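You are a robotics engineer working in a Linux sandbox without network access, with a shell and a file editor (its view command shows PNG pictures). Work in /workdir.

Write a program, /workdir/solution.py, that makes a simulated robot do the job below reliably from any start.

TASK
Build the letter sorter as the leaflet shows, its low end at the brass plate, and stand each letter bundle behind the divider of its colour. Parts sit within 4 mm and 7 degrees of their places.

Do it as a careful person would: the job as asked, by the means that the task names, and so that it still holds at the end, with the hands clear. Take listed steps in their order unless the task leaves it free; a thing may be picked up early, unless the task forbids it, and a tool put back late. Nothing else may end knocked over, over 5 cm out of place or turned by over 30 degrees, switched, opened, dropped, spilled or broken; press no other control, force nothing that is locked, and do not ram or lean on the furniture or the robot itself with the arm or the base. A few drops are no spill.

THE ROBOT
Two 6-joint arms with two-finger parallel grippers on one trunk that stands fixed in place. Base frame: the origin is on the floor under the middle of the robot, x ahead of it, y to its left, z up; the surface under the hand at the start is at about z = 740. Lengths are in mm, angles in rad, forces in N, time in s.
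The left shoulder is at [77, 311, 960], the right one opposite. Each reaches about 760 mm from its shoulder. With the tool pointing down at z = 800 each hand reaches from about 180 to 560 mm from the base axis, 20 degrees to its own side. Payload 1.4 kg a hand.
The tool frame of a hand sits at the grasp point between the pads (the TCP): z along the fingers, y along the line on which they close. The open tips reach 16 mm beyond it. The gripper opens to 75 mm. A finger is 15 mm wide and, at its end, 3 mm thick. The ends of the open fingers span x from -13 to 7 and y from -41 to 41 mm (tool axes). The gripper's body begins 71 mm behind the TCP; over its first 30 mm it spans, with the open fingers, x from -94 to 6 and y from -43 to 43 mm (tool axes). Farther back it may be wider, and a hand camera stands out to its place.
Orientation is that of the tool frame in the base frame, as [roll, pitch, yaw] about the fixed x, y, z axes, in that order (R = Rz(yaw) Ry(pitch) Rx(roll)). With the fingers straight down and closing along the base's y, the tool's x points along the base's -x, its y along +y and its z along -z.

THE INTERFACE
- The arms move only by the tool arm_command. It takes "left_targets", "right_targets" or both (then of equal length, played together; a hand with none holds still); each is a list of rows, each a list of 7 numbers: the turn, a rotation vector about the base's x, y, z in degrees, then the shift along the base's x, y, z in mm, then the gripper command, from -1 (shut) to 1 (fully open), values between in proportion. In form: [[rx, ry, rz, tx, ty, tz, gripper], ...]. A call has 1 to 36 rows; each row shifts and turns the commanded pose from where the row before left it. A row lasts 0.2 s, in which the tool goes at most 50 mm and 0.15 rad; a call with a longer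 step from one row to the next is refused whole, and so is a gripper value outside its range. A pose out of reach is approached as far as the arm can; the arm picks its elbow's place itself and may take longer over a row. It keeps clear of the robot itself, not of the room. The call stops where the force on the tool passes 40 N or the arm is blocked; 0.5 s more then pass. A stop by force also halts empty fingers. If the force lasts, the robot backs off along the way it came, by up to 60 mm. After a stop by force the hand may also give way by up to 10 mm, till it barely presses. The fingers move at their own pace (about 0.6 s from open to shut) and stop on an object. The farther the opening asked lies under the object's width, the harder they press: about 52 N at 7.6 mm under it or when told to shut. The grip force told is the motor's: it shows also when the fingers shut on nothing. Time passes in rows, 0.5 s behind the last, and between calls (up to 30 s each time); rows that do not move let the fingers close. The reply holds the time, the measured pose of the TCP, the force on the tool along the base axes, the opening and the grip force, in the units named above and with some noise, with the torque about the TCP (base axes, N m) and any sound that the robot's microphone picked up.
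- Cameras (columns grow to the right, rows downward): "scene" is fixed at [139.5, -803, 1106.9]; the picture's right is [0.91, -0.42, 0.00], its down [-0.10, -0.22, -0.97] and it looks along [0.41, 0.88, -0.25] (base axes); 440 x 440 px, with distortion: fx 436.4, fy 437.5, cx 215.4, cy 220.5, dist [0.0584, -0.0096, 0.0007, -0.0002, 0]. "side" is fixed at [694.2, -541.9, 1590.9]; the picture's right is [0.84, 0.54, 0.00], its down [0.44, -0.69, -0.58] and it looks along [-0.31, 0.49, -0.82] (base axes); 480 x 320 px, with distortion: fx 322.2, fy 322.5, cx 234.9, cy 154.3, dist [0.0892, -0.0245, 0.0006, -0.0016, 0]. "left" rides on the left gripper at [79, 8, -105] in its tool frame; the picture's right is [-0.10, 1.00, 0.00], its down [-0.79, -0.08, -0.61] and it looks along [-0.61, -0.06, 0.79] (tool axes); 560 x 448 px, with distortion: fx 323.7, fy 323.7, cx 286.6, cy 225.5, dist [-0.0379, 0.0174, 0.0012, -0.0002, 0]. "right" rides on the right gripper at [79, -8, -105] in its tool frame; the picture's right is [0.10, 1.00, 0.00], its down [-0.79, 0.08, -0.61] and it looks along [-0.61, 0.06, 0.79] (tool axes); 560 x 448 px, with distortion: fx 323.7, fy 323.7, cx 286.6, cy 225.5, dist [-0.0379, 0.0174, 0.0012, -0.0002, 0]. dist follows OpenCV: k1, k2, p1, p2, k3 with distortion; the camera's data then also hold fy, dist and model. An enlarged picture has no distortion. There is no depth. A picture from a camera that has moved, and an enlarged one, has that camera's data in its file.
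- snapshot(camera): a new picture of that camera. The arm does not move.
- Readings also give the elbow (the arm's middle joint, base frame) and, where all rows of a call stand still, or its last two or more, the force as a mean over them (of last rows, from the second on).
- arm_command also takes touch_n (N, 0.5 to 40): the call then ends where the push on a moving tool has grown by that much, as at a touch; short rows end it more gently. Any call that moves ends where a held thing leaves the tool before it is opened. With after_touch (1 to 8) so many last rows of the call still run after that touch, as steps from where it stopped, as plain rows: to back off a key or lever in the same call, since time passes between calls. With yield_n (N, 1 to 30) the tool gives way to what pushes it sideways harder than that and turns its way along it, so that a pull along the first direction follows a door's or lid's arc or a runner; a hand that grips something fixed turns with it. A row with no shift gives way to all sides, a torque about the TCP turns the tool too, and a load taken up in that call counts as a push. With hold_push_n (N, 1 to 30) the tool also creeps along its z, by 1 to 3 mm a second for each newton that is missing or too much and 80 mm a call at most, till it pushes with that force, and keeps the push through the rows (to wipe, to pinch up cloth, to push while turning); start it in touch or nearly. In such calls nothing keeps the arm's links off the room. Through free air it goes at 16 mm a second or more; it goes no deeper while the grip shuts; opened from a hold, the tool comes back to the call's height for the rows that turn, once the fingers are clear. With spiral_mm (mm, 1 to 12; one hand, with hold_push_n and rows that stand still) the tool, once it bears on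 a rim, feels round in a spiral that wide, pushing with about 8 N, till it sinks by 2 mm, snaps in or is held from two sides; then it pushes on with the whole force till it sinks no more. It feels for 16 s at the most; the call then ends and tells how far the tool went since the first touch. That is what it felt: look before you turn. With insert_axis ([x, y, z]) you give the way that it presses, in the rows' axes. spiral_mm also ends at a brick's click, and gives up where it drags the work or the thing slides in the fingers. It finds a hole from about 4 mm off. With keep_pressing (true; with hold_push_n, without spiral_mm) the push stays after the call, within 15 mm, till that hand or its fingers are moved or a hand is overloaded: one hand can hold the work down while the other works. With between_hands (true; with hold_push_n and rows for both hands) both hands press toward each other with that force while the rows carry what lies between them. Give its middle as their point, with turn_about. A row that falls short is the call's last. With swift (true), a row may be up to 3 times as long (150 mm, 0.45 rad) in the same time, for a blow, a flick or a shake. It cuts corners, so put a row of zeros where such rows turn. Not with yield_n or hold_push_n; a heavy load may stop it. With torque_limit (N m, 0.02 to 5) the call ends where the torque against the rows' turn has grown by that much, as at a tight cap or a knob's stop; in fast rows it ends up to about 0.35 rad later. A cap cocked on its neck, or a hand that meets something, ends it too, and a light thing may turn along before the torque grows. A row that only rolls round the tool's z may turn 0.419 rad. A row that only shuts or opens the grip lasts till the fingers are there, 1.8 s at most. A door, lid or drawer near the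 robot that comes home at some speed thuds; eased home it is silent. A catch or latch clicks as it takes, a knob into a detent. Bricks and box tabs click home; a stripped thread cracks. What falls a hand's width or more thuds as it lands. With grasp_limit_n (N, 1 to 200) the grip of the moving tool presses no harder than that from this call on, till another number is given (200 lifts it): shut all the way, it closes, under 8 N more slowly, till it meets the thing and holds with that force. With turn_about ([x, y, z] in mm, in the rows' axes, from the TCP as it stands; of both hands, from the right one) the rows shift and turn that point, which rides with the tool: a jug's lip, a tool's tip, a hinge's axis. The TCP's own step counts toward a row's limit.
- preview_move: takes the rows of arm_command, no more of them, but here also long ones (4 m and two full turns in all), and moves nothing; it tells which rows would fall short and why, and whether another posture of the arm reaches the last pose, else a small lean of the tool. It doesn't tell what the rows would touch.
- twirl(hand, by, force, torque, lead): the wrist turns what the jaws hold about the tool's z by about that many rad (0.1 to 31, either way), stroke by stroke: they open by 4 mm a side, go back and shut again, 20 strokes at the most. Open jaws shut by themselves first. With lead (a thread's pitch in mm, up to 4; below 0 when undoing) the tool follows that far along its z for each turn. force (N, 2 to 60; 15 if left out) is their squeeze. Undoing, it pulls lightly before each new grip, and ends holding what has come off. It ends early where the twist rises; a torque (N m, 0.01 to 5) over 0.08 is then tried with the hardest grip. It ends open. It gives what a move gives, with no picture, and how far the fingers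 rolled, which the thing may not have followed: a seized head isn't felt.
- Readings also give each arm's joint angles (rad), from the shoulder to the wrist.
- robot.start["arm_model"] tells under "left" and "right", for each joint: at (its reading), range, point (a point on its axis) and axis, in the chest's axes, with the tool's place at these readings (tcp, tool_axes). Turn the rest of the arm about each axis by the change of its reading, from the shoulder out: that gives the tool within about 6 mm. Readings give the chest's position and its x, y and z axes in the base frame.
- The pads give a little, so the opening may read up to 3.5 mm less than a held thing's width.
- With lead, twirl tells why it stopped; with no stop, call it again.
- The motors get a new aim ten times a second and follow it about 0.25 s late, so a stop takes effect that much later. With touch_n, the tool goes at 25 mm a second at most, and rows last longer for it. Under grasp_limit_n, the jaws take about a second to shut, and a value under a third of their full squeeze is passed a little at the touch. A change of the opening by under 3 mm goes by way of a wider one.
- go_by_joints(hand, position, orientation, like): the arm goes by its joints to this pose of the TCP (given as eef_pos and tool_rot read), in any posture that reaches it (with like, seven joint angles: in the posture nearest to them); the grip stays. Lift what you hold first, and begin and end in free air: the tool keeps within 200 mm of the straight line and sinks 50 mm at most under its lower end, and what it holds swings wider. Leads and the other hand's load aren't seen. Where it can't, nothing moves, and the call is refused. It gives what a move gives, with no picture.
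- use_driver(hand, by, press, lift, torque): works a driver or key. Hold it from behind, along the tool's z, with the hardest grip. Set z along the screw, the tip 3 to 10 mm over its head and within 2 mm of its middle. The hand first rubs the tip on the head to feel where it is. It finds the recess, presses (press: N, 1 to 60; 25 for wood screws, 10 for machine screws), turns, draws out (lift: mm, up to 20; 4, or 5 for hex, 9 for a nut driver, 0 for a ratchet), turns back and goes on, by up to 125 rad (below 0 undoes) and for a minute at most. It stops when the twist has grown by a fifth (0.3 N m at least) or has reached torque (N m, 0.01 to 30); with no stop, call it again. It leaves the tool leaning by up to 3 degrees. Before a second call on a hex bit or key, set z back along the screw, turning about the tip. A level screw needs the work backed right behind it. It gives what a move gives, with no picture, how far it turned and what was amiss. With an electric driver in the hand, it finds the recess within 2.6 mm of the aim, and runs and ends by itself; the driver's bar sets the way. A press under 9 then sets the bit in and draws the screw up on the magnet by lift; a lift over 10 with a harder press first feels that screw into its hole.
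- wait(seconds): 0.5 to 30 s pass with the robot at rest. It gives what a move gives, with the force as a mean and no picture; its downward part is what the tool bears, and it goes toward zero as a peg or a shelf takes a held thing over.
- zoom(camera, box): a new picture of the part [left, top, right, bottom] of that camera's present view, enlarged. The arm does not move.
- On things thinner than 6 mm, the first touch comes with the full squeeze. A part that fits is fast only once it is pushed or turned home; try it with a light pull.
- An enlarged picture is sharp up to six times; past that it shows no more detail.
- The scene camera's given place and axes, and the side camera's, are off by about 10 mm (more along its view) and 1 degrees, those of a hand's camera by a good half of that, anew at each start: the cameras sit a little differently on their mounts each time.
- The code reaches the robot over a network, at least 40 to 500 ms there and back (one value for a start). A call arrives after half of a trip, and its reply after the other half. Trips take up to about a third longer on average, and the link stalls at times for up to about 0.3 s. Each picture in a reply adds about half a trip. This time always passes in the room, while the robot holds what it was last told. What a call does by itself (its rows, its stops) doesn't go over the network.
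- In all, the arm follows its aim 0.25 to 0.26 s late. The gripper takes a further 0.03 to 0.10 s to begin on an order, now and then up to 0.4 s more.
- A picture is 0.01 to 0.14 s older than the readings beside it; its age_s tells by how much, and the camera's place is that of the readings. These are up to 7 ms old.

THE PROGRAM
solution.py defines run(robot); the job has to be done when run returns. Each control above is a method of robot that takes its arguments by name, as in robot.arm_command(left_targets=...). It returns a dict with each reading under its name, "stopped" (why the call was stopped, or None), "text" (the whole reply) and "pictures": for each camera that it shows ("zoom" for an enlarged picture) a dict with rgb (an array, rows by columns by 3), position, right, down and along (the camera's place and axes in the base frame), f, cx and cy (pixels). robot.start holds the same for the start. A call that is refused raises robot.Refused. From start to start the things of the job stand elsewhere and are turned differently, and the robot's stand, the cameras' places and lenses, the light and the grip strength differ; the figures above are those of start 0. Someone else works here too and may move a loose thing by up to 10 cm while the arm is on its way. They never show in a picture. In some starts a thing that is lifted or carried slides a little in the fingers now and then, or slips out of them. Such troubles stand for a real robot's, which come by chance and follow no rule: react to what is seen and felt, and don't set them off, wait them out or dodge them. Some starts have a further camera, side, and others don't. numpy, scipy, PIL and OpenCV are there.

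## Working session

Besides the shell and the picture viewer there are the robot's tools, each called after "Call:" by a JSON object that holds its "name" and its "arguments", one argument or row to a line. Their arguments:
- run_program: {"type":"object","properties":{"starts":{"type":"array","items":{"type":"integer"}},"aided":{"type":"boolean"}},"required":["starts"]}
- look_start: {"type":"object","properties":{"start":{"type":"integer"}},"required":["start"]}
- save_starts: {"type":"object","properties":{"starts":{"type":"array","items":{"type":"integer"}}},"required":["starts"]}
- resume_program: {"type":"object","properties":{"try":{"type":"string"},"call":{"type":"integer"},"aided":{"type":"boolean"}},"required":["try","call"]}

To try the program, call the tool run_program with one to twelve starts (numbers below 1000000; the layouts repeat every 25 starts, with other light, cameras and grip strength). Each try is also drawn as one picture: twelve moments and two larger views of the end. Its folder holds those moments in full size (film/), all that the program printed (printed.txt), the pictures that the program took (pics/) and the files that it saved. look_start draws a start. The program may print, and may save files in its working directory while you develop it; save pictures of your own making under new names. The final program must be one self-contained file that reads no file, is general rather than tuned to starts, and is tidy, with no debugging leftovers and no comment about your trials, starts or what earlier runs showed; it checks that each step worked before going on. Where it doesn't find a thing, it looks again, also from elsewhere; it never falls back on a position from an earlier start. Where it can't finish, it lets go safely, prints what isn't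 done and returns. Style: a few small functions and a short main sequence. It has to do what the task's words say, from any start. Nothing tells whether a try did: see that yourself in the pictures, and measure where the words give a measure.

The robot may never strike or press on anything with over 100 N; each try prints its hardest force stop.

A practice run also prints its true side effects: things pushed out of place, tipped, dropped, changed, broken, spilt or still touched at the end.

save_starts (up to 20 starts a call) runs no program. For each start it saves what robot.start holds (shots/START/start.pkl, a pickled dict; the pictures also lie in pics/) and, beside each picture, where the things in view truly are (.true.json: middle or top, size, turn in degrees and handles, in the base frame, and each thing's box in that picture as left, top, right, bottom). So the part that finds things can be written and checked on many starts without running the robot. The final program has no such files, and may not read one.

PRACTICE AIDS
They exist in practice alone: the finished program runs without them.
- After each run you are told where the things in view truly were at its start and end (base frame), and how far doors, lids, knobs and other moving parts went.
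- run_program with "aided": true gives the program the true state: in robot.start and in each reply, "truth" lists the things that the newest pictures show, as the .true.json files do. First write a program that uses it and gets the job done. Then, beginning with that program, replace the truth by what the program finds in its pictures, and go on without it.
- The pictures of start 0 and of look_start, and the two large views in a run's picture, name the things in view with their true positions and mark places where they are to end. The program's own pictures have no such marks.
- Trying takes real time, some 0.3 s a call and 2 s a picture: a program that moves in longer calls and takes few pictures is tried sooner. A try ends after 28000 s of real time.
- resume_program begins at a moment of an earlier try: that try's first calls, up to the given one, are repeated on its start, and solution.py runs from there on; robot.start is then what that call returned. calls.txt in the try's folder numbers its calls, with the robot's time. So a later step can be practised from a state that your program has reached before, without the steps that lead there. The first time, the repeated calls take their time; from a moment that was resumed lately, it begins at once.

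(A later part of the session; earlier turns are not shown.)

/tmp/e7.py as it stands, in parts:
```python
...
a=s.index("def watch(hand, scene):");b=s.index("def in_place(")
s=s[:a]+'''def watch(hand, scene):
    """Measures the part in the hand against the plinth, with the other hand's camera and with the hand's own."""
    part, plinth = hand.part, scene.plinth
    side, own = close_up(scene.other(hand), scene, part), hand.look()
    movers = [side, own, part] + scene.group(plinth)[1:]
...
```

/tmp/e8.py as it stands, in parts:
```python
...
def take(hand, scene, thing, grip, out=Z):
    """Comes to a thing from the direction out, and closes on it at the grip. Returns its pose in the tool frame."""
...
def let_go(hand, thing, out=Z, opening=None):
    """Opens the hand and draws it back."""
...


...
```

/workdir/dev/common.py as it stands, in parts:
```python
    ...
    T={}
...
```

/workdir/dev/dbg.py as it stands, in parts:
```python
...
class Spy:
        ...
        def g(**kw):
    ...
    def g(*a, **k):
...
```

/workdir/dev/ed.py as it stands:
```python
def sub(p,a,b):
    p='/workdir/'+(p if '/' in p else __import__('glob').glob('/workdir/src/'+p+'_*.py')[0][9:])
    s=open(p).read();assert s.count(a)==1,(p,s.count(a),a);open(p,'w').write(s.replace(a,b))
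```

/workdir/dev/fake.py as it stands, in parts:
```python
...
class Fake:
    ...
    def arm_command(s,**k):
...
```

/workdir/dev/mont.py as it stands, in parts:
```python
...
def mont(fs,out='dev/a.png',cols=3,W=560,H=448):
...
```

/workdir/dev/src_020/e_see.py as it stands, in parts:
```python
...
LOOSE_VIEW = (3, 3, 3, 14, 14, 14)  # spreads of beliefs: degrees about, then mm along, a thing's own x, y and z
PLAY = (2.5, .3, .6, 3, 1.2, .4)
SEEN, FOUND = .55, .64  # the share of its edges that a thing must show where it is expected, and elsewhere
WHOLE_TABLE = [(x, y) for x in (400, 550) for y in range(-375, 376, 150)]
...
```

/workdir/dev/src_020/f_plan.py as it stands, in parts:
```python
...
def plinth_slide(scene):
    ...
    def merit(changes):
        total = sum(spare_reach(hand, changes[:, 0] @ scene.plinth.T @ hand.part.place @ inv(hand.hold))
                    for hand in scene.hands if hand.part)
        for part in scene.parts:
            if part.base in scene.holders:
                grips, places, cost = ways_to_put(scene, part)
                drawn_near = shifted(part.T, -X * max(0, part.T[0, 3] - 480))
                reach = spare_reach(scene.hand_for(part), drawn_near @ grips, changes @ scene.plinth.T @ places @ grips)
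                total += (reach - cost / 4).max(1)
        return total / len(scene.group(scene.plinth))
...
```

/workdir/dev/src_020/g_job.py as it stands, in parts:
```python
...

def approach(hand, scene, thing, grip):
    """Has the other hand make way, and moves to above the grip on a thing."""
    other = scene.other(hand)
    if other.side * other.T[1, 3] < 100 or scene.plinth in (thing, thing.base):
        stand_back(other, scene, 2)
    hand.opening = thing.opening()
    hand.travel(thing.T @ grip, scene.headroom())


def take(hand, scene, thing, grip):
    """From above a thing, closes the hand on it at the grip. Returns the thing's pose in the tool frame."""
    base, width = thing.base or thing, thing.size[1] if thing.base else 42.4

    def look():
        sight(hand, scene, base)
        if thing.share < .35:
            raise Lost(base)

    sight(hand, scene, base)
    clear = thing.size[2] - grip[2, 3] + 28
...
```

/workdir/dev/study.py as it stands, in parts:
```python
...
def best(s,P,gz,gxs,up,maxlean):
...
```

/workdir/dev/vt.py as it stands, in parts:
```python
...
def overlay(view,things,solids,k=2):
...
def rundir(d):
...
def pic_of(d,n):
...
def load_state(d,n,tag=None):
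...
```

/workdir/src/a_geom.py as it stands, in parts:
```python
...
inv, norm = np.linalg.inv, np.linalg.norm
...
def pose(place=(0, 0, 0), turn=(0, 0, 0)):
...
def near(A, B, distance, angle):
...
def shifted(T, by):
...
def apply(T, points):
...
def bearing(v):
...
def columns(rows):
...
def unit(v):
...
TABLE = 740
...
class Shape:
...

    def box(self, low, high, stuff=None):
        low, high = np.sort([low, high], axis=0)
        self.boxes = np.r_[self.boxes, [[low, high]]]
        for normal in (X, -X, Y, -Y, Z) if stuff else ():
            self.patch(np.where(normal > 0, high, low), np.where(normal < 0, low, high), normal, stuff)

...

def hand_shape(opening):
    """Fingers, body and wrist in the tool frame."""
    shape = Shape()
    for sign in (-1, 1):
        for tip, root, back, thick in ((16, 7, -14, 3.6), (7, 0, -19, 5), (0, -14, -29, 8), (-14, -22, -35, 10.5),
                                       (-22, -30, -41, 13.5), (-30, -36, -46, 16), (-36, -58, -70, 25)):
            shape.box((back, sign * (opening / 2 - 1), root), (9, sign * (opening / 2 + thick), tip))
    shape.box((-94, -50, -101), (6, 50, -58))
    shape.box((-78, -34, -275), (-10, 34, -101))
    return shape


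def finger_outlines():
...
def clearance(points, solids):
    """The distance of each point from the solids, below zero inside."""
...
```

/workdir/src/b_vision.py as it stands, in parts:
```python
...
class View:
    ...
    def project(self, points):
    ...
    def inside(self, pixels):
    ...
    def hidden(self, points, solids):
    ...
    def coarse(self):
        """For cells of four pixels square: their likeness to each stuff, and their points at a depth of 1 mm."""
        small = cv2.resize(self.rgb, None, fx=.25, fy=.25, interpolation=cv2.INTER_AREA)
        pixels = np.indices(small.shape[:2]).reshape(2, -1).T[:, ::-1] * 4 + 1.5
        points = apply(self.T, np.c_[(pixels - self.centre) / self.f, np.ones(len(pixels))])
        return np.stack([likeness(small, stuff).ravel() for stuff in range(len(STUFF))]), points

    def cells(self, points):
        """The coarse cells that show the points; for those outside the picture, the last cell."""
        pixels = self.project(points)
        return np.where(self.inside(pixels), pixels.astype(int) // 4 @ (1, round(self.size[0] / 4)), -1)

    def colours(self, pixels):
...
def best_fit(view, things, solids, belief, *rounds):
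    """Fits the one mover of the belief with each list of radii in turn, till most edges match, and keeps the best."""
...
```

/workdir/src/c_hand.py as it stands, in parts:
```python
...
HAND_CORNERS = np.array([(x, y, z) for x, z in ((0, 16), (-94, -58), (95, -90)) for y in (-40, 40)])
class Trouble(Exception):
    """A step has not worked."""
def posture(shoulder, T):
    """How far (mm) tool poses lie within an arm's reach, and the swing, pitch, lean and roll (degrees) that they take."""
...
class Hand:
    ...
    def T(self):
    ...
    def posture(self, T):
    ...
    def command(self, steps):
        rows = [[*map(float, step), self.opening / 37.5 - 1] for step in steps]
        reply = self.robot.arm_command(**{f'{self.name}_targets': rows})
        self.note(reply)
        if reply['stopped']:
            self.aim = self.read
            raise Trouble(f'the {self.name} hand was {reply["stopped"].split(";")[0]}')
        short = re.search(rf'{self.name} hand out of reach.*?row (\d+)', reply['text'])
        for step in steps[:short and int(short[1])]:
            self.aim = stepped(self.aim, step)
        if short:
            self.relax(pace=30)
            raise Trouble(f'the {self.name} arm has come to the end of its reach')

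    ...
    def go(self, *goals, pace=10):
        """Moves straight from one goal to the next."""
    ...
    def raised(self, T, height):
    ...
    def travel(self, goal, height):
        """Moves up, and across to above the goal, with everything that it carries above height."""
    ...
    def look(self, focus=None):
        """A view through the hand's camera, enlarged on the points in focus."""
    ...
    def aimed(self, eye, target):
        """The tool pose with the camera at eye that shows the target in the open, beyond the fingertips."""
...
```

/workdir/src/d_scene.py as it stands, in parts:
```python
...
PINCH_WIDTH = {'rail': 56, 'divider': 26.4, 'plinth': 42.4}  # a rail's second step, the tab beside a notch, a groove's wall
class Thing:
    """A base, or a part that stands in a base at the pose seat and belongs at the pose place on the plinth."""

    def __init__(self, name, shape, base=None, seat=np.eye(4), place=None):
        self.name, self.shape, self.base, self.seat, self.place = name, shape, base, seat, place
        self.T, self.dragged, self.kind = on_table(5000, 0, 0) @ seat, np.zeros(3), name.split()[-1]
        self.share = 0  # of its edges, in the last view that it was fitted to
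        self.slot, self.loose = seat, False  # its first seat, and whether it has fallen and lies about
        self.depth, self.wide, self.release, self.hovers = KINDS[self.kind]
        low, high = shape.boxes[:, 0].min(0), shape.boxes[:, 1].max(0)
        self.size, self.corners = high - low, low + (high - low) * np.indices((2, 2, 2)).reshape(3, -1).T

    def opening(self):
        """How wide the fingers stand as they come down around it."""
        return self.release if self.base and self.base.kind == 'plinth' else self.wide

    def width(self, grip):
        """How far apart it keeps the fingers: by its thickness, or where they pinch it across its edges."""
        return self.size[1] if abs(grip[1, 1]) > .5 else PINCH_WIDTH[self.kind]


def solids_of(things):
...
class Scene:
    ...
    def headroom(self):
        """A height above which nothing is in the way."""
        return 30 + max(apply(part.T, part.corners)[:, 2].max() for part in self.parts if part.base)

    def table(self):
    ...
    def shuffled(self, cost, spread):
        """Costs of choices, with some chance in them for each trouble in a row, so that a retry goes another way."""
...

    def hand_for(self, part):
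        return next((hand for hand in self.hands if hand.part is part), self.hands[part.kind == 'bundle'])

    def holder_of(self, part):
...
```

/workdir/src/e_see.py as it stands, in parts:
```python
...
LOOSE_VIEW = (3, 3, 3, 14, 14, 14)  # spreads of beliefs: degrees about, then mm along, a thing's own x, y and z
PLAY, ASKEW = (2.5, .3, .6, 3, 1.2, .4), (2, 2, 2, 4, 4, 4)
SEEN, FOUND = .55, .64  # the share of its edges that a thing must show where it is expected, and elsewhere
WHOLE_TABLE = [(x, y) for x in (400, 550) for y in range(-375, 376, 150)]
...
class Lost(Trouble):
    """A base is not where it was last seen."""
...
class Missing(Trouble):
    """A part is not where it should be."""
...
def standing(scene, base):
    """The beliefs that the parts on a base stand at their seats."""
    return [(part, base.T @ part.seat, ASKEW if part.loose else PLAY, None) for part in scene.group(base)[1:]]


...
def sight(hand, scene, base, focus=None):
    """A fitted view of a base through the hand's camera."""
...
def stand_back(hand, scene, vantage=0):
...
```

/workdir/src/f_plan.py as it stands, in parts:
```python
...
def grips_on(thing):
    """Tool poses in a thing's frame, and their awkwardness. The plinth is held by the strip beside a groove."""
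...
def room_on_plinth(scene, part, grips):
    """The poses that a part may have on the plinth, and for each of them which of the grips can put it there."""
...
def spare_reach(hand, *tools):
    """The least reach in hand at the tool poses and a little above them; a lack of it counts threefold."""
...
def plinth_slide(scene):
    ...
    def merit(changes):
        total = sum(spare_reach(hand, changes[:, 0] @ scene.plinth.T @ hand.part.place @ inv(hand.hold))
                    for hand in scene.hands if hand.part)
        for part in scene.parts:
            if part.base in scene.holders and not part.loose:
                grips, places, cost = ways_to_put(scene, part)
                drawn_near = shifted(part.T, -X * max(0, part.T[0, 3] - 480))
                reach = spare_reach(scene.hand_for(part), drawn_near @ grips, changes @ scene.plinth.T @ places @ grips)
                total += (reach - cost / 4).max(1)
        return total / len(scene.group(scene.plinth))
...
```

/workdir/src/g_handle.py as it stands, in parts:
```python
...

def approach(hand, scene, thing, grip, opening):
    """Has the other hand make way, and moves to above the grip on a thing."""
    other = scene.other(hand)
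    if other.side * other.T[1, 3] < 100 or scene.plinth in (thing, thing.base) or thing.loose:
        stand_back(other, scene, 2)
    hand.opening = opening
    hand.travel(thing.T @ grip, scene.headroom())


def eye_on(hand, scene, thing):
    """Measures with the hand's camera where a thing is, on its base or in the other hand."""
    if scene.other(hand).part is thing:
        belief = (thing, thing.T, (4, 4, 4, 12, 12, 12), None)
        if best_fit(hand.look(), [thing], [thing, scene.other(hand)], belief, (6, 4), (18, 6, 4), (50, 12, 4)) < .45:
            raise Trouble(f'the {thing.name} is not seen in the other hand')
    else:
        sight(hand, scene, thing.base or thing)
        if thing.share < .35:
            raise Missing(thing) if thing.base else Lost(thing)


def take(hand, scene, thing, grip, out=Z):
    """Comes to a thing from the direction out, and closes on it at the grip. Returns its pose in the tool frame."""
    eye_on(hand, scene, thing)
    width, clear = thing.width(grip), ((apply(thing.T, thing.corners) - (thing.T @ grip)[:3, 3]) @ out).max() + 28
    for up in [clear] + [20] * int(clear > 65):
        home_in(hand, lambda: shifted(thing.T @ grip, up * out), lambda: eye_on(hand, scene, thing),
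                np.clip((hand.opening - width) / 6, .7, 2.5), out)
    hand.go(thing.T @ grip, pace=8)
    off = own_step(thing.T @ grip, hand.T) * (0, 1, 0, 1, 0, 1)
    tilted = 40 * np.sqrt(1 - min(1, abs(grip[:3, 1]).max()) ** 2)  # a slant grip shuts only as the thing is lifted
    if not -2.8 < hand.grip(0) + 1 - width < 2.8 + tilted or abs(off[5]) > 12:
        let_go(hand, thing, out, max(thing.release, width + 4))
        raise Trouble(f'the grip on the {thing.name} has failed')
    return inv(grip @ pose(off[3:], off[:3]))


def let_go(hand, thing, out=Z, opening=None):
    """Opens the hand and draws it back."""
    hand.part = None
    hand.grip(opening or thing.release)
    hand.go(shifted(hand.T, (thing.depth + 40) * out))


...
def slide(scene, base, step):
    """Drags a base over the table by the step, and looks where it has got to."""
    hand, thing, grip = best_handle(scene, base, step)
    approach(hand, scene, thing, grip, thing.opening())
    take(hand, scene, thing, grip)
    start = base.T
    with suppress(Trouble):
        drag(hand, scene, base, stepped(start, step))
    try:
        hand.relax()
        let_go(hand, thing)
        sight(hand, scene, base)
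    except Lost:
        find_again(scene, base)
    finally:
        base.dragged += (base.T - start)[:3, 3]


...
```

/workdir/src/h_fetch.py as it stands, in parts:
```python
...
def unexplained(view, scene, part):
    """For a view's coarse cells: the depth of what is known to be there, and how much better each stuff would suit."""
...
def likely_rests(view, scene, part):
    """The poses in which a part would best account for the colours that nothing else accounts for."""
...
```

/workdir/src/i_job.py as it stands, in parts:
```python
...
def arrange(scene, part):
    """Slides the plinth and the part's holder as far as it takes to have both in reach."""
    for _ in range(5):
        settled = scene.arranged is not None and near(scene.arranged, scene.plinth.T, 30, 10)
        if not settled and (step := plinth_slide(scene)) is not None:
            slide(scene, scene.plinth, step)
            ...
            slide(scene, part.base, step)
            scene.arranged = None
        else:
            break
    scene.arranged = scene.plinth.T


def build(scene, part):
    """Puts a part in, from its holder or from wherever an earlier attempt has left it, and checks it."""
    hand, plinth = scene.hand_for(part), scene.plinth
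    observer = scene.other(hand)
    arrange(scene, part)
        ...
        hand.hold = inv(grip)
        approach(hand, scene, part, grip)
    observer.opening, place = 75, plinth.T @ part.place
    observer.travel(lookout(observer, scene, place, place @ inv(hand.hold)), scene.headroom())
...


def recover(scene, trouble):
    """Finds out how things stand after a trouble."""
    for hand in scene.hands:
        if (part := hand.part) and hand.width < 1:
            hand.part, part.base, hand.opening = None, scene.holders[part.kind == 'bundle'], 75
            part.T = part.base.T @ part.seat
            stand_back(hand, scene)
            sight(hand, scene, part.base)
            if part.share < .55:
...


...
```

```bash
cd /workdir/dev; python3 - <<'E'
from vt import *
fs=[pic_of('/workdir/runs/020_start14',218),pic_of('/workdir/runs/020_start18',125)]+sorted(glob.glob('/workdir/runs/014_start0/pics/*_zoom.png'),key=lambda f:int(f.split('/')[-1].split('_')[0]))[-8:]
mont([fs[0],fs[1],fs[-1],fs[-4]],'/workdir/dev/a.png',cols=2,W=700,H=560)
E
```

```text
(no output)
```

View /workdir/dev/a.png

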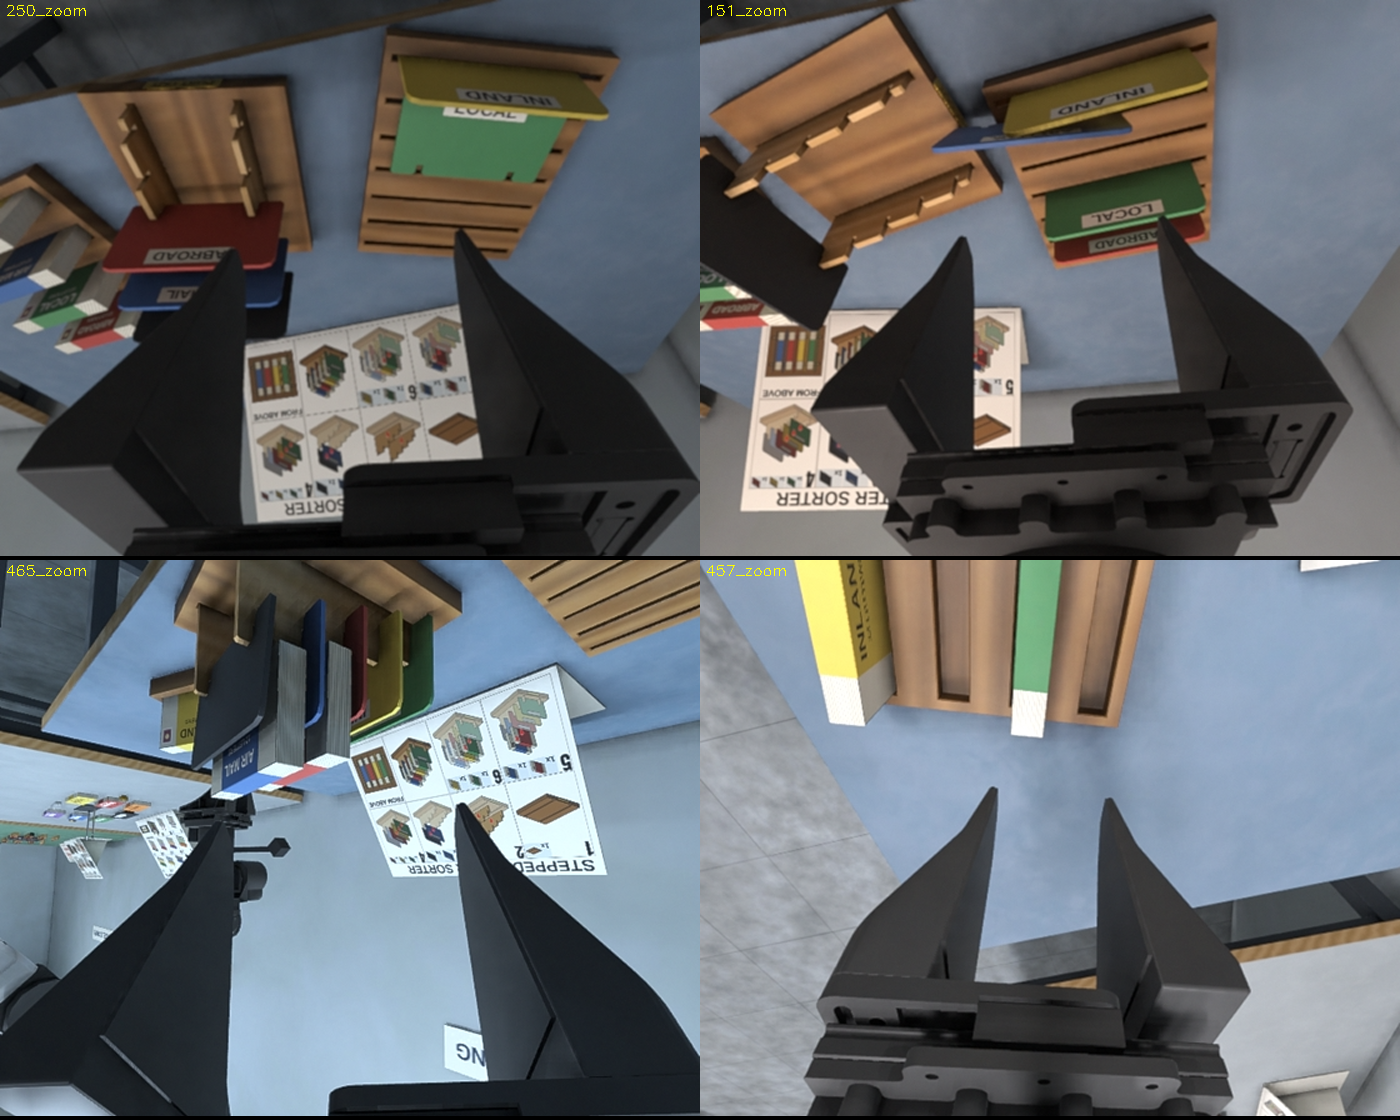

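```bash
cd /workdir/dev; cat > t18.py <<'E'
from vt import *
ims=[]
for d in ('020_start1','020_start13','020_start16','020_start19'):
    d='/workdir/runs/'+d;best={}
    for f in sorted(glob.glob(d+'/st_*_w.pkl'))[-22:]:
        n=int(f.split('_')[-2]);sc,views,S,by=load_state(d,n,'w')
        for p in sc.parts:
            if p.kind!='bundle': continue
            for sign in (-1,1):
                v=views[0];g=np.mgrid[95:-5:-.4,-75:75:.4];pts=np.stack([-sign*g[1],np.full_like(g[0],11*sign),g[0]],-1)
                P=apply(p.T,pts);q=P[::12,::12].reshape(-1,3)
                facing=unit(v.T[:3,3]-q.mean(0))@p.T[:3,1]*sign
                vis=(~v.hidden(q+p.T[:3,1]*sign,solids_of(sc.things+sc.hands))&v.inside(v.project(q))).mean()
                s=facing*vis*v.f/norm(v.T[:3,3]-q.mean(0))
                if s>best.get(p.name,(0,))[0]: best[p.name]=(s,v.colours(v.project(P)).clip(0,255).astype(np.uint8)[...,::-1])
    ims+=[best[k][1] for k in sorted(best)]
mont(ims,'a.png',cols=4,W=375,H=250)
E
python3 t18.py
```

```text
(no output)
```

View /workdir/dev/a.png

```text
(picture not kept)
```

```bash
cd /workdir; cp -r src dev/src_mid; python3 - <<'E'
import sys; sys.path.insert(0,'dev')
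from ed import sub
# scene: a part with no base and in no hand lies loose
sub('d',"        self.slot, self.loose = seat, False  # its first seat, and whether it has fallen and lies about\n","        self.slot = seat  # in its holder\n")
sub('d','''"""A base, or a part that stands in a base at the pose seat and belongs at the pose place on the plinth."""''',
'''"""A base, or a part that belongs at the pose place on the plinth.

    A part stands in a base at the pose seat. With no base it is in a hand, or it has fallen.
    """''')
sub('d',"for part in self.parts if part.base)","for part in self.parts if not self.hand_with(part))")
sub('d','''    def hand_for(self, part):
        return next((hand for hand in self.hands if hand.part is part), self.hands[part.kind == 'bundle'])
''','''    def hand_with(self, part):
        return next((hand for hand in self.hands if hand.part is part), None)

    def hand_for(self, part):
        return self.hand_with(part) or self.hands[part.kind == 'bundle']
''')
sub('e',"PLAY, ASKEW = (2.5, .3, .6, 3, 1.2, .4), (2, 2, 2, 4, 4, 4)\n","PLAY = (2.5, .3, .6, 3, 1.2, .4)\n")
sub('e',"ASKEW if part.loose else PLAY","PLAY")
sub('f',"if part.base in scene.holders and not part.loose:","if part.base in scene.holders:")
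sub('b','''        return np.where(self.inside(pixels), pixels.astype(int) // 4 @ (1, round(self.size[0] / 4)), -1)''',
'''        return np.where(self.inside(pixels), pixels.astype(int) // 4 @ (1, self.size[0] // 4), -1)''')
sub('b','''small = cv2.resize(self.rgb, None, fx=.25, fy=.25, interpolation=cv2.INTER_AREA)''','''small = cv2.resize(self.rgb, self.size // 4, interpolation=cv2.INTER_AREA)''')
sub('g','''def approach(hand, scene, thing, grip, opening):
    """Has the other hand make way, and moves to above the grip on a thing."""
    other = scene.other(hand)
    if other.side * other.T[1, 3] < 100 or scene.plinth in (thing, thing.base) or thing.loose:
        stand_back(other, scene, 2)
    hand.opening = opening
    hand.travel(thing.T @ grip, scene.headroom())


def eye_on(hand, scene, thing):
    """Measures with the hand's camera where a thing is, on its base or in the other hand."""
    if scene.other(hand).part is thing:
        belief = (thing, thing.T, (4, 4, 4, 12, 12, 12), None)
        if best_fit(hand.look(), [thing], [thing, scene.other(hand)], belief, (6, 4), (18, 6, 4), (50, 12, 4)) < .45:
            raise Trouble(f'the {thing.name} is not seen in the other hand')
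    else:
        sight(hand, scene, thing.base or thing)
        if thing.share < .35:
            raise Missing(thing) if thing.base else Lost(thing)
''','''def approach(hand, scene, thing, grip):
    """Has the other hand make way, and moves to above the grip on a thing."""
    other = scene.other(hand)
    if other.side * other.T[1, 3] < 100 or thing.base not in scene.holders:
        stand_back(other, scene, 2)
    hand.opening = thing.opening()
    hand.travel(thing.T @ grip, scene.headroom())


def eye_on(hand, scene, thing, spread=(3, 3, 3, 10, 10, 10)):
    """Measures with the hand's camera where a thing is: with its base if it has one, or else by itself."""
    if thing.base or thing in scene.bases:
        sight(hand, scene, thing.base or thing)
    else:
        view, solids = hand.look(), scene.things + [scene.other(hand)]
        thing.share = best_fit(view, [thing], solids, (thing, thing.T, spread, None), (6, 4), (18, 6, 4), (50, 12, 4))
    if thing.share < .35:
        raise Lost(thing) if thing in scene.bases else Missing(thing)
''')
sub('g',"approach(hand, scene, thing, grip, thing.opening())","approach(hand, scene, thing, grip)")
sub('c','''        reply = self.robot.arm_command(**{f'{self.name}_targets': rows})
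''','''        try:
            reply = self.robot.arm_command(**{f'{self.name}_targets': rows})
        except self.robot.Refused as refusal:
            raise Trouble(f'a move of the {self.name} hand was refused: {refusal}')
''')
E
grep -n "Refused" -r runs/*/printed.txt | head -3; grep -rl "robot itself\|other arm\|other hand" runs/*/log.txt runs/*/printed.txt | head; grep -rh "TEXT" runs/*/log.txt | cut -c1-330 | sed 's/[0-9]\+/N/g' | sort | uniq -c | sort -rn | head -8
```

```text
runs/003_start6/printed.txt:1:['Refused', 'start']
runs/019_start11/log.txt
runs/019_start7/log.txt
runs/019_start9/log.txt
      5 N  N    TEXT right hand out of reach, approached as far as the arm can: row N (row N: the arm would meet the other arm; short by N.N mm and N.N rad) [[N.N, N.N, N.N, N.N, N.N, N.N, -N.N], [N.N, N.N, N.N, N.N, N.N, N.N, N.N]]
      2 N  N   TEXT right hand out of reach, approached as far as the arm can: row N (row N: the arm would meet the other arm; short by N.N mm and N.N rad) [[N.N, N.N, N.N, N.N, N.N, N.N, -N.N], [-N.N, -N.N, N.N, N.N, N.N, N.N, -N.N]]
      2 N  N    TEXT left hand out of reach, approached as far as the arm can: row N (row N: the arm would meet the other arm; short by N.N mm and N.N rad) [[N.N, N.N, N.N, N.N, N.N, N.N, -N.N], [-N.N, -N.N, N.N, N.N, N.N, N.N, -N.N]]
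      1 N  N   TEXT right hand out of reach, approached as far as the arm can: row N (row N: the arm would meet the other arm; short by N.N mm and N.N rad) [[N.N, N.N, N.N, N.N, N.N, N.N, -N.N], [N.N, N.N, N.N, N.N, N.N, N.N, -N.N]]
      1 N  N   TEXT left hand out of reach, approached as far as the arm can: row N (row N: joint N at its end (N is at the shoulder); short by N.N mm and N.N rad) [[N.N, N.N, N.N, N.N, N.N, N.N, -N.N], [N.N, -N.N, N.N, N.N, N.N, N.N, -N.N]]
      1 N  N    TEXT right hand out of reach, approached as far as the arm can: row N (row N: the arm would meet the other arm; short by N.N mm and N.N rad) [[N.N, N.N, N.N, N.N, N.N, N.N, -N.N], [N.N, N.N, N.N, N.N, N.N, N.N, -N.N]]
      1 N  N    TEXT left hand out of reach, approached as far as the arm can: row N (row N: the arm would meet the other arm; short by N.N mm and N.N rad) [[N.N, N.N, N.N, N.N, N.N, N.N, -N.N], [N.N, -N.N, N.N, N.N, N.N, N.N, -N.N]]
      1 N  N    TEXT left hand out of reach, approached as far as the arm can: row N (row N: the arm can't take that pose from this posture; short by N.N mm and N.N rad) [[N.N, N.N, N.N, N.N, N.N, N.N, N.N], [N.N, -N.N, N.N, N.N, N.N, N.N, N.N]]
```

```bash
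cd /workdir; python3 - <<'E'
import sys; sys.path.insert(0,'dev')
from ed import sub
sub('g','''        let_go(hand, thing, out, max(thing.release, width + 4))
''','''        let_go(hand, thing, out)
''')
sub('g','''def let_go(hand, thing, out=Z, opening=None):''','''def let_go(hand, thing, out=Z):''')
sub('g','''hand.grip(opening or thing.release)''','''hand.grip(np.clip(hand.width + 5, thing.release, 75))''')
sub('d',"        self.slot = seat  # in its holder\n","        self.slot, self.fallen = seat, False  # its seat in its holder, and whether it has yet to be got hold of again\n")
sub('a','''def hand_shape(opening):
    """Fingers, body and wrist in the tool frame."""''','''def hand_shape(opening, camera=False):
    """Fingers, body and wrist in the tool frame, with or without the camera on its bracket."""''')
sub('a','''    shape.box((-78, -34, -275), (-10, 34, -101))
''','''    shape.box((-78, -34, -275), (-10, 34, -101))
    if camera:
        shape.box((10, -25, -125), (100, 25, -88))
''')
sub('a','''    def box(self, low, high, stuff=None):''','''    def corners(self):
        return self.boxes[:, np.indices((2, 2, 2)).reshape(3, -1).T, np.arange(3)].reshape(-1, 3)

    def box(self, low, high, stuff=None):''')
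sub('f','''hand_shape(opening)
    hand.box((10, -25, -125), (100, 25, -88))  # the camera on its bracket
''','''hand_shape(opening, camera=True)
''')
sub('i',"        approach(hand, scene, part, grip)\n","        approach(hand, scene, part, grip)\n")
sub('i','''    hand, plinth = scene.hand_for(part), scene.plinth
''','''    if part.fallen:
        retrieve(scene, part)
    hand, plinth = scene.hand_for(part), scene.plinth
''')
s=open('src/i_job.py').read()
a,b=s.index('    for hand in scene.hands:\n        if (part :='),s.index('    scene.arranged = None\n    if isinstance')
s=s[:a]+'''    for hand in scene.hands:
        if hand.part and hand.width < 1:
            hand.part.fallen, hand.part = True, None
    if isinstance(trouble, Missing) and not scene.hand_with(trouble.part):
        trouble.part.fallen, trouble.part.base = True, None
'''+s[b:]
open('src/i_job.py','w').write(s)
E
cat >> src/h_fetch.py <<'E'


def lettering_below(view, scene, part):
    """Whether the view shows a bundle's lettering in the lower half of its band rather than in the upper."""
    z, x = np.mgrid[9:82:2, -32:33:2]
    face = np.full(x.shape, 12 * np.sign(apply(inv(part.T), view.T[:3, 3])[1]))
    points = apply(part.T, np.stack([x, face, z], -1))
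    free = ~view.hidden(points.reshape(-1, 3), solids_of(scene.things)).reshape(x.shape)
    roughness = abs(np.gradient(np.log(view.colours(view.project(points)).sum(-1) + 12), axis=1))
    return ((roughness - .03) * free * np.sign(z - 45)).sum() < 0


def make_out(view, scene, part):
    """Tells whether the view shows a fallen part, and if so notes how it lies."""
    holder, start, trials = scene.holder_of(part), part.T, []
    seats = [(holder, part.slot), (holder, part.slot @ pose(turn=180 * Z)), (scene.plinth, part.place)]
    for T in [base.T @ seat for base, seat in seats] + list(likely_rests(view, scene, part)):
        part.T = T
        share = best_fit(view, [part], scene.things, (part, T, (6, 6, 6, 12, 12, 12), None), (12, 6, 4), (30, 10, 4))
        trials.append((share, part.T))
    share, found = max(trials, key=lambda trial: trial[0])
    part.T = found if share > FOUND else start
    if share > FOUND and part.kind == 'bundle' and lettering_below(view, scene, part):
        part.T = part.T @ pose(part.size[2] * Z, 180 * Y)
    for base, seat in seats:
        for turn in (0, 180):
            if share > FOUND and near(part.T, base.T @ seat @ pose(turn=turn * Z), 8, 7):
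                part.base, part.seat = base, seat @ pose(turn=turn * Z)
    return share > FOUND


def locate(scene, part):
    """Looks from one place after another for a part that has fallen."""
    part.T = shifted(part.T, Z * (TABLE - apply(part.T, part.corners)[:, 2].min()))
    spot = apply(part.T, part.corners.mean(0))
    eyes = spot + np.mgrid[-300:1:50, -200:201:100, 300:361:60].reshape(3, -1).T
    looks = [(hand, T) for hand in scene.hands for eye in eyes[eyes[:, 0] < spot[0]]
             if hand.reach(T := hand.aimed(eye, spot)) > 10]
    cost = scene.shuffled(np.array([norm(T[:2, 3] - spot[:2]) - hand.side * T[1, 3] / 2 for hand, T in looks]), 40)
    for _ in range(4):
        hand, T = looks[cost.argmin()]
        cost += [max(0, 300 - norm((T - other)[:3, 3])) for _, other in looks]
        stand_back(scene.other(hand), scene, 2)
        hand.opening, view = 75, None
        hand.travel(T, scene.headroom())
        for base in sorted(scene.bases, key=lambda base: norm(base.T[:3, 3] - spot))[1::-1]:
            with suppress(Lost):
                view = sight(hand, scene, base)
        if view and make_out(view, scene, part):
            return
    raise Trouble(f'the {part.name} cannot be found')


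def loose_grips(part):
    """Grips from all round a part's rim, and pinches across the edges of a board, each with a slant and a cost."""
    samples, rows = part.shape.samples, []
    for x, _, z, *_, out_x, _, out_z in samples[(samples[:, 10] > .9) & (abs(samples[:, 7]) < .1)][::4, :9]:
        for depth, slant in ((part.depth, 0), (2, 0), (2, -22), (2, 22)):
            for lean, way in product(range(-40, 41, 20), (0, 180)):
                grip = pose((x, 0, z), Y * bearing((-out_z, -out_x))) @ pose(depth * Z, lean * Y) @ pose(turn=way * Z)
                if clearance(apply(grip, [(-9, 0, 5), (12, 0, 5), (0, 0, 18)]), [(part.shape, np.eye(4))]).max() < 0:
                    cost = abs(slant) / 2 + abs(lean) / 20 + 6 * (depth == 2) + norm(grip[:3, 3] - part.corners.mean(0)) / 25
                    rows.append((grip, pose(7 * Z, slant * X) @ pose(-7 * Z), cost))
    for spot, turn in PINCHES.get(part.kind, ()):
        for side, way in product((-90, 90), (0, 180)):
            rows.append((pose(spot, side * X) @ pose(turn=(turn + way) * Z) @ pose((1, 0, -9.5)), np.eye(4), 16))
    return columns(rows)


def gap_on_the_way(scene, tool, opening, short):
    """How near the hand comes to anything on its way in along the fingers, up to short of the tool pose."""
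    hand, solids = hand_shape(opening, camera=True), solids_of(scene.things)
    way = [tool @ pose(-back * Z) for back in (short, 30, 70, 110)]
    edges = np.concatenate([apply(T, shape.samples[::2, :3]) for shape, T in solids])
    gap = clearance(np.concatenate([apply(T, hand.corners()) for T in way]), solids + [scene.table()]).min()
    return min(gap, clearance(edges, [(hand, T) for T in way]).min()) if gap > 0 else gap


def best_fetch(scene, part):
    """The hand, the grip, its slant and the opening with which a fallen part is best picked up."""
    (grips, slants, cost), trials = loose_grips(part), []
    tools = part.T @ grips @ slants
    cost = scene.shuffled(cost + 12 * tools[:, 2, 2], 3)
    merits = np.array([spare_reach(hand, tools, tools @ pose(-80 * Z)) - cost for hand in scene.hands])
    for best in np.argsort(-merits.max(0))[:600]:
        pinch = abs(grips[best, 1, 1]) < .5
        opening = PINCH_WIDTH[part.kind] + (4 if part.kind == 'divider' else 12) if pinch else part.wide
        gap = gap_on_the_way(scene, tools[best], opening, 13 * pinch)
        if gap > 1 and merits[:, best].max() > -60:
            hand = scene.hands[merits[:, best].argmax()]
            trials.append((merits[:, best].max() + 4 * min(gap, 4), hand, grips[best], slants[best], opening))
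    if not trials:
        raise Trouble(f'the {part.name} lies where it cannot be gripped')
    return max(trials, key=lambda trial: trial[0])[1:]


def take_loose(hand, scene, part, grip, opening):
    """Takes a part that stands in no base, after a look at it from aside."""
    hand.opening, aside = opening, 80 * np.sign((part.T @ grip)[:3, 1] @ (0, hand.side, 1))
    hand.travel(part.T @ grip @ pose((0, aside, -100)), scene.headroom())
    eye_on(hand, scene, part, (4, 4, 4, 14, 14, 14))
    hand.travel(part.T @ grip @ pose(-80 * Z), scene.headroom())
    out = -(part.T @ grip)[:3, 2]
    try:
        hand.hold = take(hand, scene, part, grip, out)
    except Trouble:
        hand.go(shifted(hand.T, 40 * out))
        raise
    hand.part = part


def check_hold(hand, scene):
    """Looks how the part sits in the hand; it may have swung about the line on which the fingers close."""
    part = hand.part
    swing = abs(hand.hold[1, :3])
    eye_on(hand, scene, part, (*(2 + 10 * swing), 6, 6, 6))
    hand.hold = inv(hand.T) @ part.T


def best_places(hand, scene, part, grips):
    """For each grip on a part: the pose on the plinth that the hand can best give it, and the reach in hand there."""
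    places, fits = room_on_plinth(scene, part, grips)
    reach = np.where(fits, spare_reach(hand, scene.plinth.T @ places[:, None] @ grips), -200)
    return places[reach.argmax(0)], reach.max(0)


def meeting(giver, scene, part):
    """The pose in the air in which a part is best handed over, and the grip by which the other hand takes it."""
    taker, (grips, cost), count = scene.other(giver), grips_on(part), 20000
    held = apply(inv(giver.hold), HAND_CORNERS)
    apart = np.array([norm(apply(grip, HAND_CORNERS)[:, None] - held, axis=-1).min() for grip in grips])
    worth = np.maximum(best_places(taker, scene, part, grips)[1], -60) / 2 + np.minimum(apart, 120) - cost
    poses, trials = np.tile(np.eye(4), (count, 1, 1)), []
    poses[:, :3, :3] = Rotation.from_quat(scene.random.normal(size=(count, 4))).as_matrix()
    poses[:, :3, 3] = scene.random.uniform((250, -100, 60), (480, 100, 180), (count, 3)) + scene.headroom() * Z
    for best in np.argsort(scene.shuffled(-worth, 5))[:12]:
        given, taken = poses @ inv(giver.hold), poses @ grips[best]
        lowest = (poses[:, 2, :3] @ np.r_[held, apply(grips[best], HAND_CORNERS), part.corners].T).min(1) + poses[:, 2, 3]
        between_wrists = ((given - taken) @ (-44, 0, -166, 1))[:, 1] * giver.side
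        merit = spare_reach(giver, given) + spare_reach(taker, taken, taken @ pose(-100 * Z)) + worth[best]
        merit += np.minimum(between_wrists, 350) / 10 - 15 * (given + taken)[:, 2, 2] - 500 * (lowest < scene.headroom())
        trials.append((merit.max(), poses[merit.argmax()], grips[best]))
    return max(trials, key=lambda trial: trial[0])[1:]


def hand_over(giver, scene, part):
    """Passes a part to the other hand."""
    taker = scene.other(giver)
    stand_back(taker, scene, 2)
    T, grip = meeting(giver, scene, part)
    giver.travel(T @ inv(giver.hold), scene.headroom())
    check_hold(giver, scene)
    take_loose(taker, scene, part, grip, part.wide)
    let_go(giver, part, -giver.T[:3, 2])
    stand_back(giver, scene, 2)


def retrieve(scene, part):
    """Finds a fallen part. Unless it stands in a base, picks it up and passes it on till it is held so that it can go in."""
    if not scene.hand_with(part):
        locate(scene, part)
        if not part.base:
            hand, grip, slant, opening = best_fetch(scene, part)
            stand_back(scene.other(hand), scene, 2)
            take_loose(hand, scene, part, grip @ slant, opening)
            hand.hold = slant @ hand.hold
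    for _ in range(3):
        if hand := scene.hand_with(part):
            hand.go(hand.raised(hand.T, scene.headroom()), pace=8)
            check_hold(hand, scene)
            (place,), (reach,) = best_places(hand, scene, part, inv(hand.hold)[None])
            if reach < -30:
                hand_over(hand, scene, part)
                continue
            part.place = place
        part.fallen = False
        return
    raise Trouble(f'the {part.name} is not held so that it can go in')
E
python3 - <<'E'
import sys; sys.path.insert(0,'/workdir/dev')
from ed import sub
sub('a',"from contextlib import suppress\n","from contextlib import suppress\nfrom itertools import product\n")
sub('d',"# a rail's second step, the tab beside a notch, a groove's wall\n","# a rail's second step, the tab beside a notch, a groove's wall\nPINCHES = {'rail': [((-60, 0, 28), 0)], 'divider': [((x, 0, 1), 90) for x in (-66.8, 66.8)]}  # place and turn\n")
E
cd dev; cat > t17.py <<'E'
from vt import *
def setup(d,n,prev,name):
    d=rundir(d);sc,_,S,by=load_state(d,prev);sc.front=S['front'];part=by[name];h=sc.hand_for(part)
    for t in sc.parts: t.place=S['place'][t.name]
    for hh in sc.hands: hh.given_mount=S['hands'][hh.name]['given_mount'];hh.lens=dict(S['hands'][hh.name]['lens'],rgb=hh.lens['rgb'])
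    h.part=None;h.shape=hand_shape(75);h.robot.f=pic_of(d,n);v=h.look();part.base=None
    return sc,h,v,part
def gd(g): return 'at %s z %s y %s'%(g[:3,3],g[:3,2],g[:3,1])
if __name__=='__main__':
  ims=[]
  for d,n,prev,name in (('/workdir/runs/020_start14',218,215,'green divider'),('/workdir/runs/020_start18',125,122,'blue divider')):
    sc,h,v,part=setup(d,n,prev,name)
    for b in (sc.plinth,sc.holders[0]):
        with suppress(Lost): v=sight(h,sc,b);print('ok',b.name,h.error)
    t=time.time()
    dep,g=unexplained(v,sc,part);G=cv2.resize((128+127*g[int(part.shape.samples[0,12])].reshape(v.size[1]//4,-1)).astype(np.uint8),(700,560),interpolation=0)
    print(make_out(v,sc,part),time.time()-t,part.base,apply(part.T,part.corners.mean(0)),part.T[:3,:3])
    ims+=[cv2.resize(overlay(v,[part],sc.things,2),(700,560)),cv2.cvtColor(G,cv2.COLOR_GRAY2BGR)]
    t=time.time();h,g,sl,op=best_fetch(sc,part);print(h.name,gd(g),op,sl[1,1],'world',gd(part.T@g),h.posture(part.T@g),time.time()-t)
    h.part,h.hold=part,inv(g);print(best_places(h,sc,part,g[None])[1])
    t=time.time();T,g2=meeting(h,sc,part);o=sc.other(h);print(gd(g2),best_places(o,sc,part,g2[None])[1],'\n',gd(T@g),h.posture(T@g),'\n',gd(T@g2),o.posture(T@g2),norm(apply(g,HAND_CORNERS)[:,None]-apply(g2,HAND_CORNERS),axis=-1).min(),time.time()-t)
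  cv2.imwrite('a.png',np.vstack([np.hstack(ims[:2]),np.hstack(ims[2:])]))
E
python3 t17.py
```

```text
ok plinth [ 2.47  0.19 -1.34  1.12 -2.46 -1.12]
ok board holder [ 2.48  0.08 -1.34  1.29 -2.45 -2.87]
True 6.54788875579834 None [399.08 276.08 762.12] [[ 0.26 -0.01 -0.97]
 [ 0.97  0.01  0.26]
 [ 0.01 -1.    0.02]]
left at [-66.8  -9.5   2. ] z [0. 1. 0.] y [ 1. -0.  0.] 30.4 1.0 world at [424.44 200.09 770.49] z [-0.01  0.01 -1.  ] y [0.26 0.97 0.01] (106.3920398841438, array([-14.07,   0.27,  -2.06,   0.39])) 3.1536943912506104
[-200.]
at [66.  0. 60.] z [-0.64  0.   -0.77] y [-0. -1.  0.] [20.] 
 at [ 430.44   61.17 1049.6 ] z [-0.04 -0.73 -0.69] y [-1.    0.09 -0.04] (72.23522231707035, array([-12.28, -12.01, -48.11, 102.95])) 
 at [ 292.86   26.58 1080.64] z [ 0.71  0.46 -0.53] y [0.04 0.73 0.69] (133.7612542749386, array([ 59.69, -55.52, -24.79, -67.97])) 100.11737825096115 1.9786887168884277
ok plinth [-0.77  0.82  1.55  5.72  4.09 -0.19]
ok board holder [-0.84  0.84  1.55  5.7   3.97  0.39]
False 5.2138001918792725 None [360.5  202.34 817.82] [[ 0.08  1.    0.  ]
 [-1.    0.08  0.  ]
 [ 0.   -0.    1.  ]]
left at [ 4.  0. 60.] z [-0.  0. -1.] y [0. 1. 0.] 22 1.0 world at [360.85 198.39 831.83] z [-0. -0. -1.] y [ 1.    0.08 -0.  ] (130.70531167621556, array([-27.16,  -0.39,   0.99, -59.57])) 13.961667537689209
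[8.83]
at [-66.   0.  60.] z [ 0.34  0.   -0.94] y [0. 1. 0.] [20.] 
 at [ 423.11   74.08 1070.21] z [ 0.54  0.05 -0.84] y [-0.83  0.21 -0.52] (73.3624503083088, array([-35.51, -27.22,  21.05, 107.  ])) 
 at [ 412.27    5.78 1059.36] z [ 0.56  0.38 -0.74] y [-0.83  0.21 -0.52] (81.88080932309242, array([ 48.47, -42.46, -10.25,  41.63])) 64.53489178040137 1.6240694522857666
```

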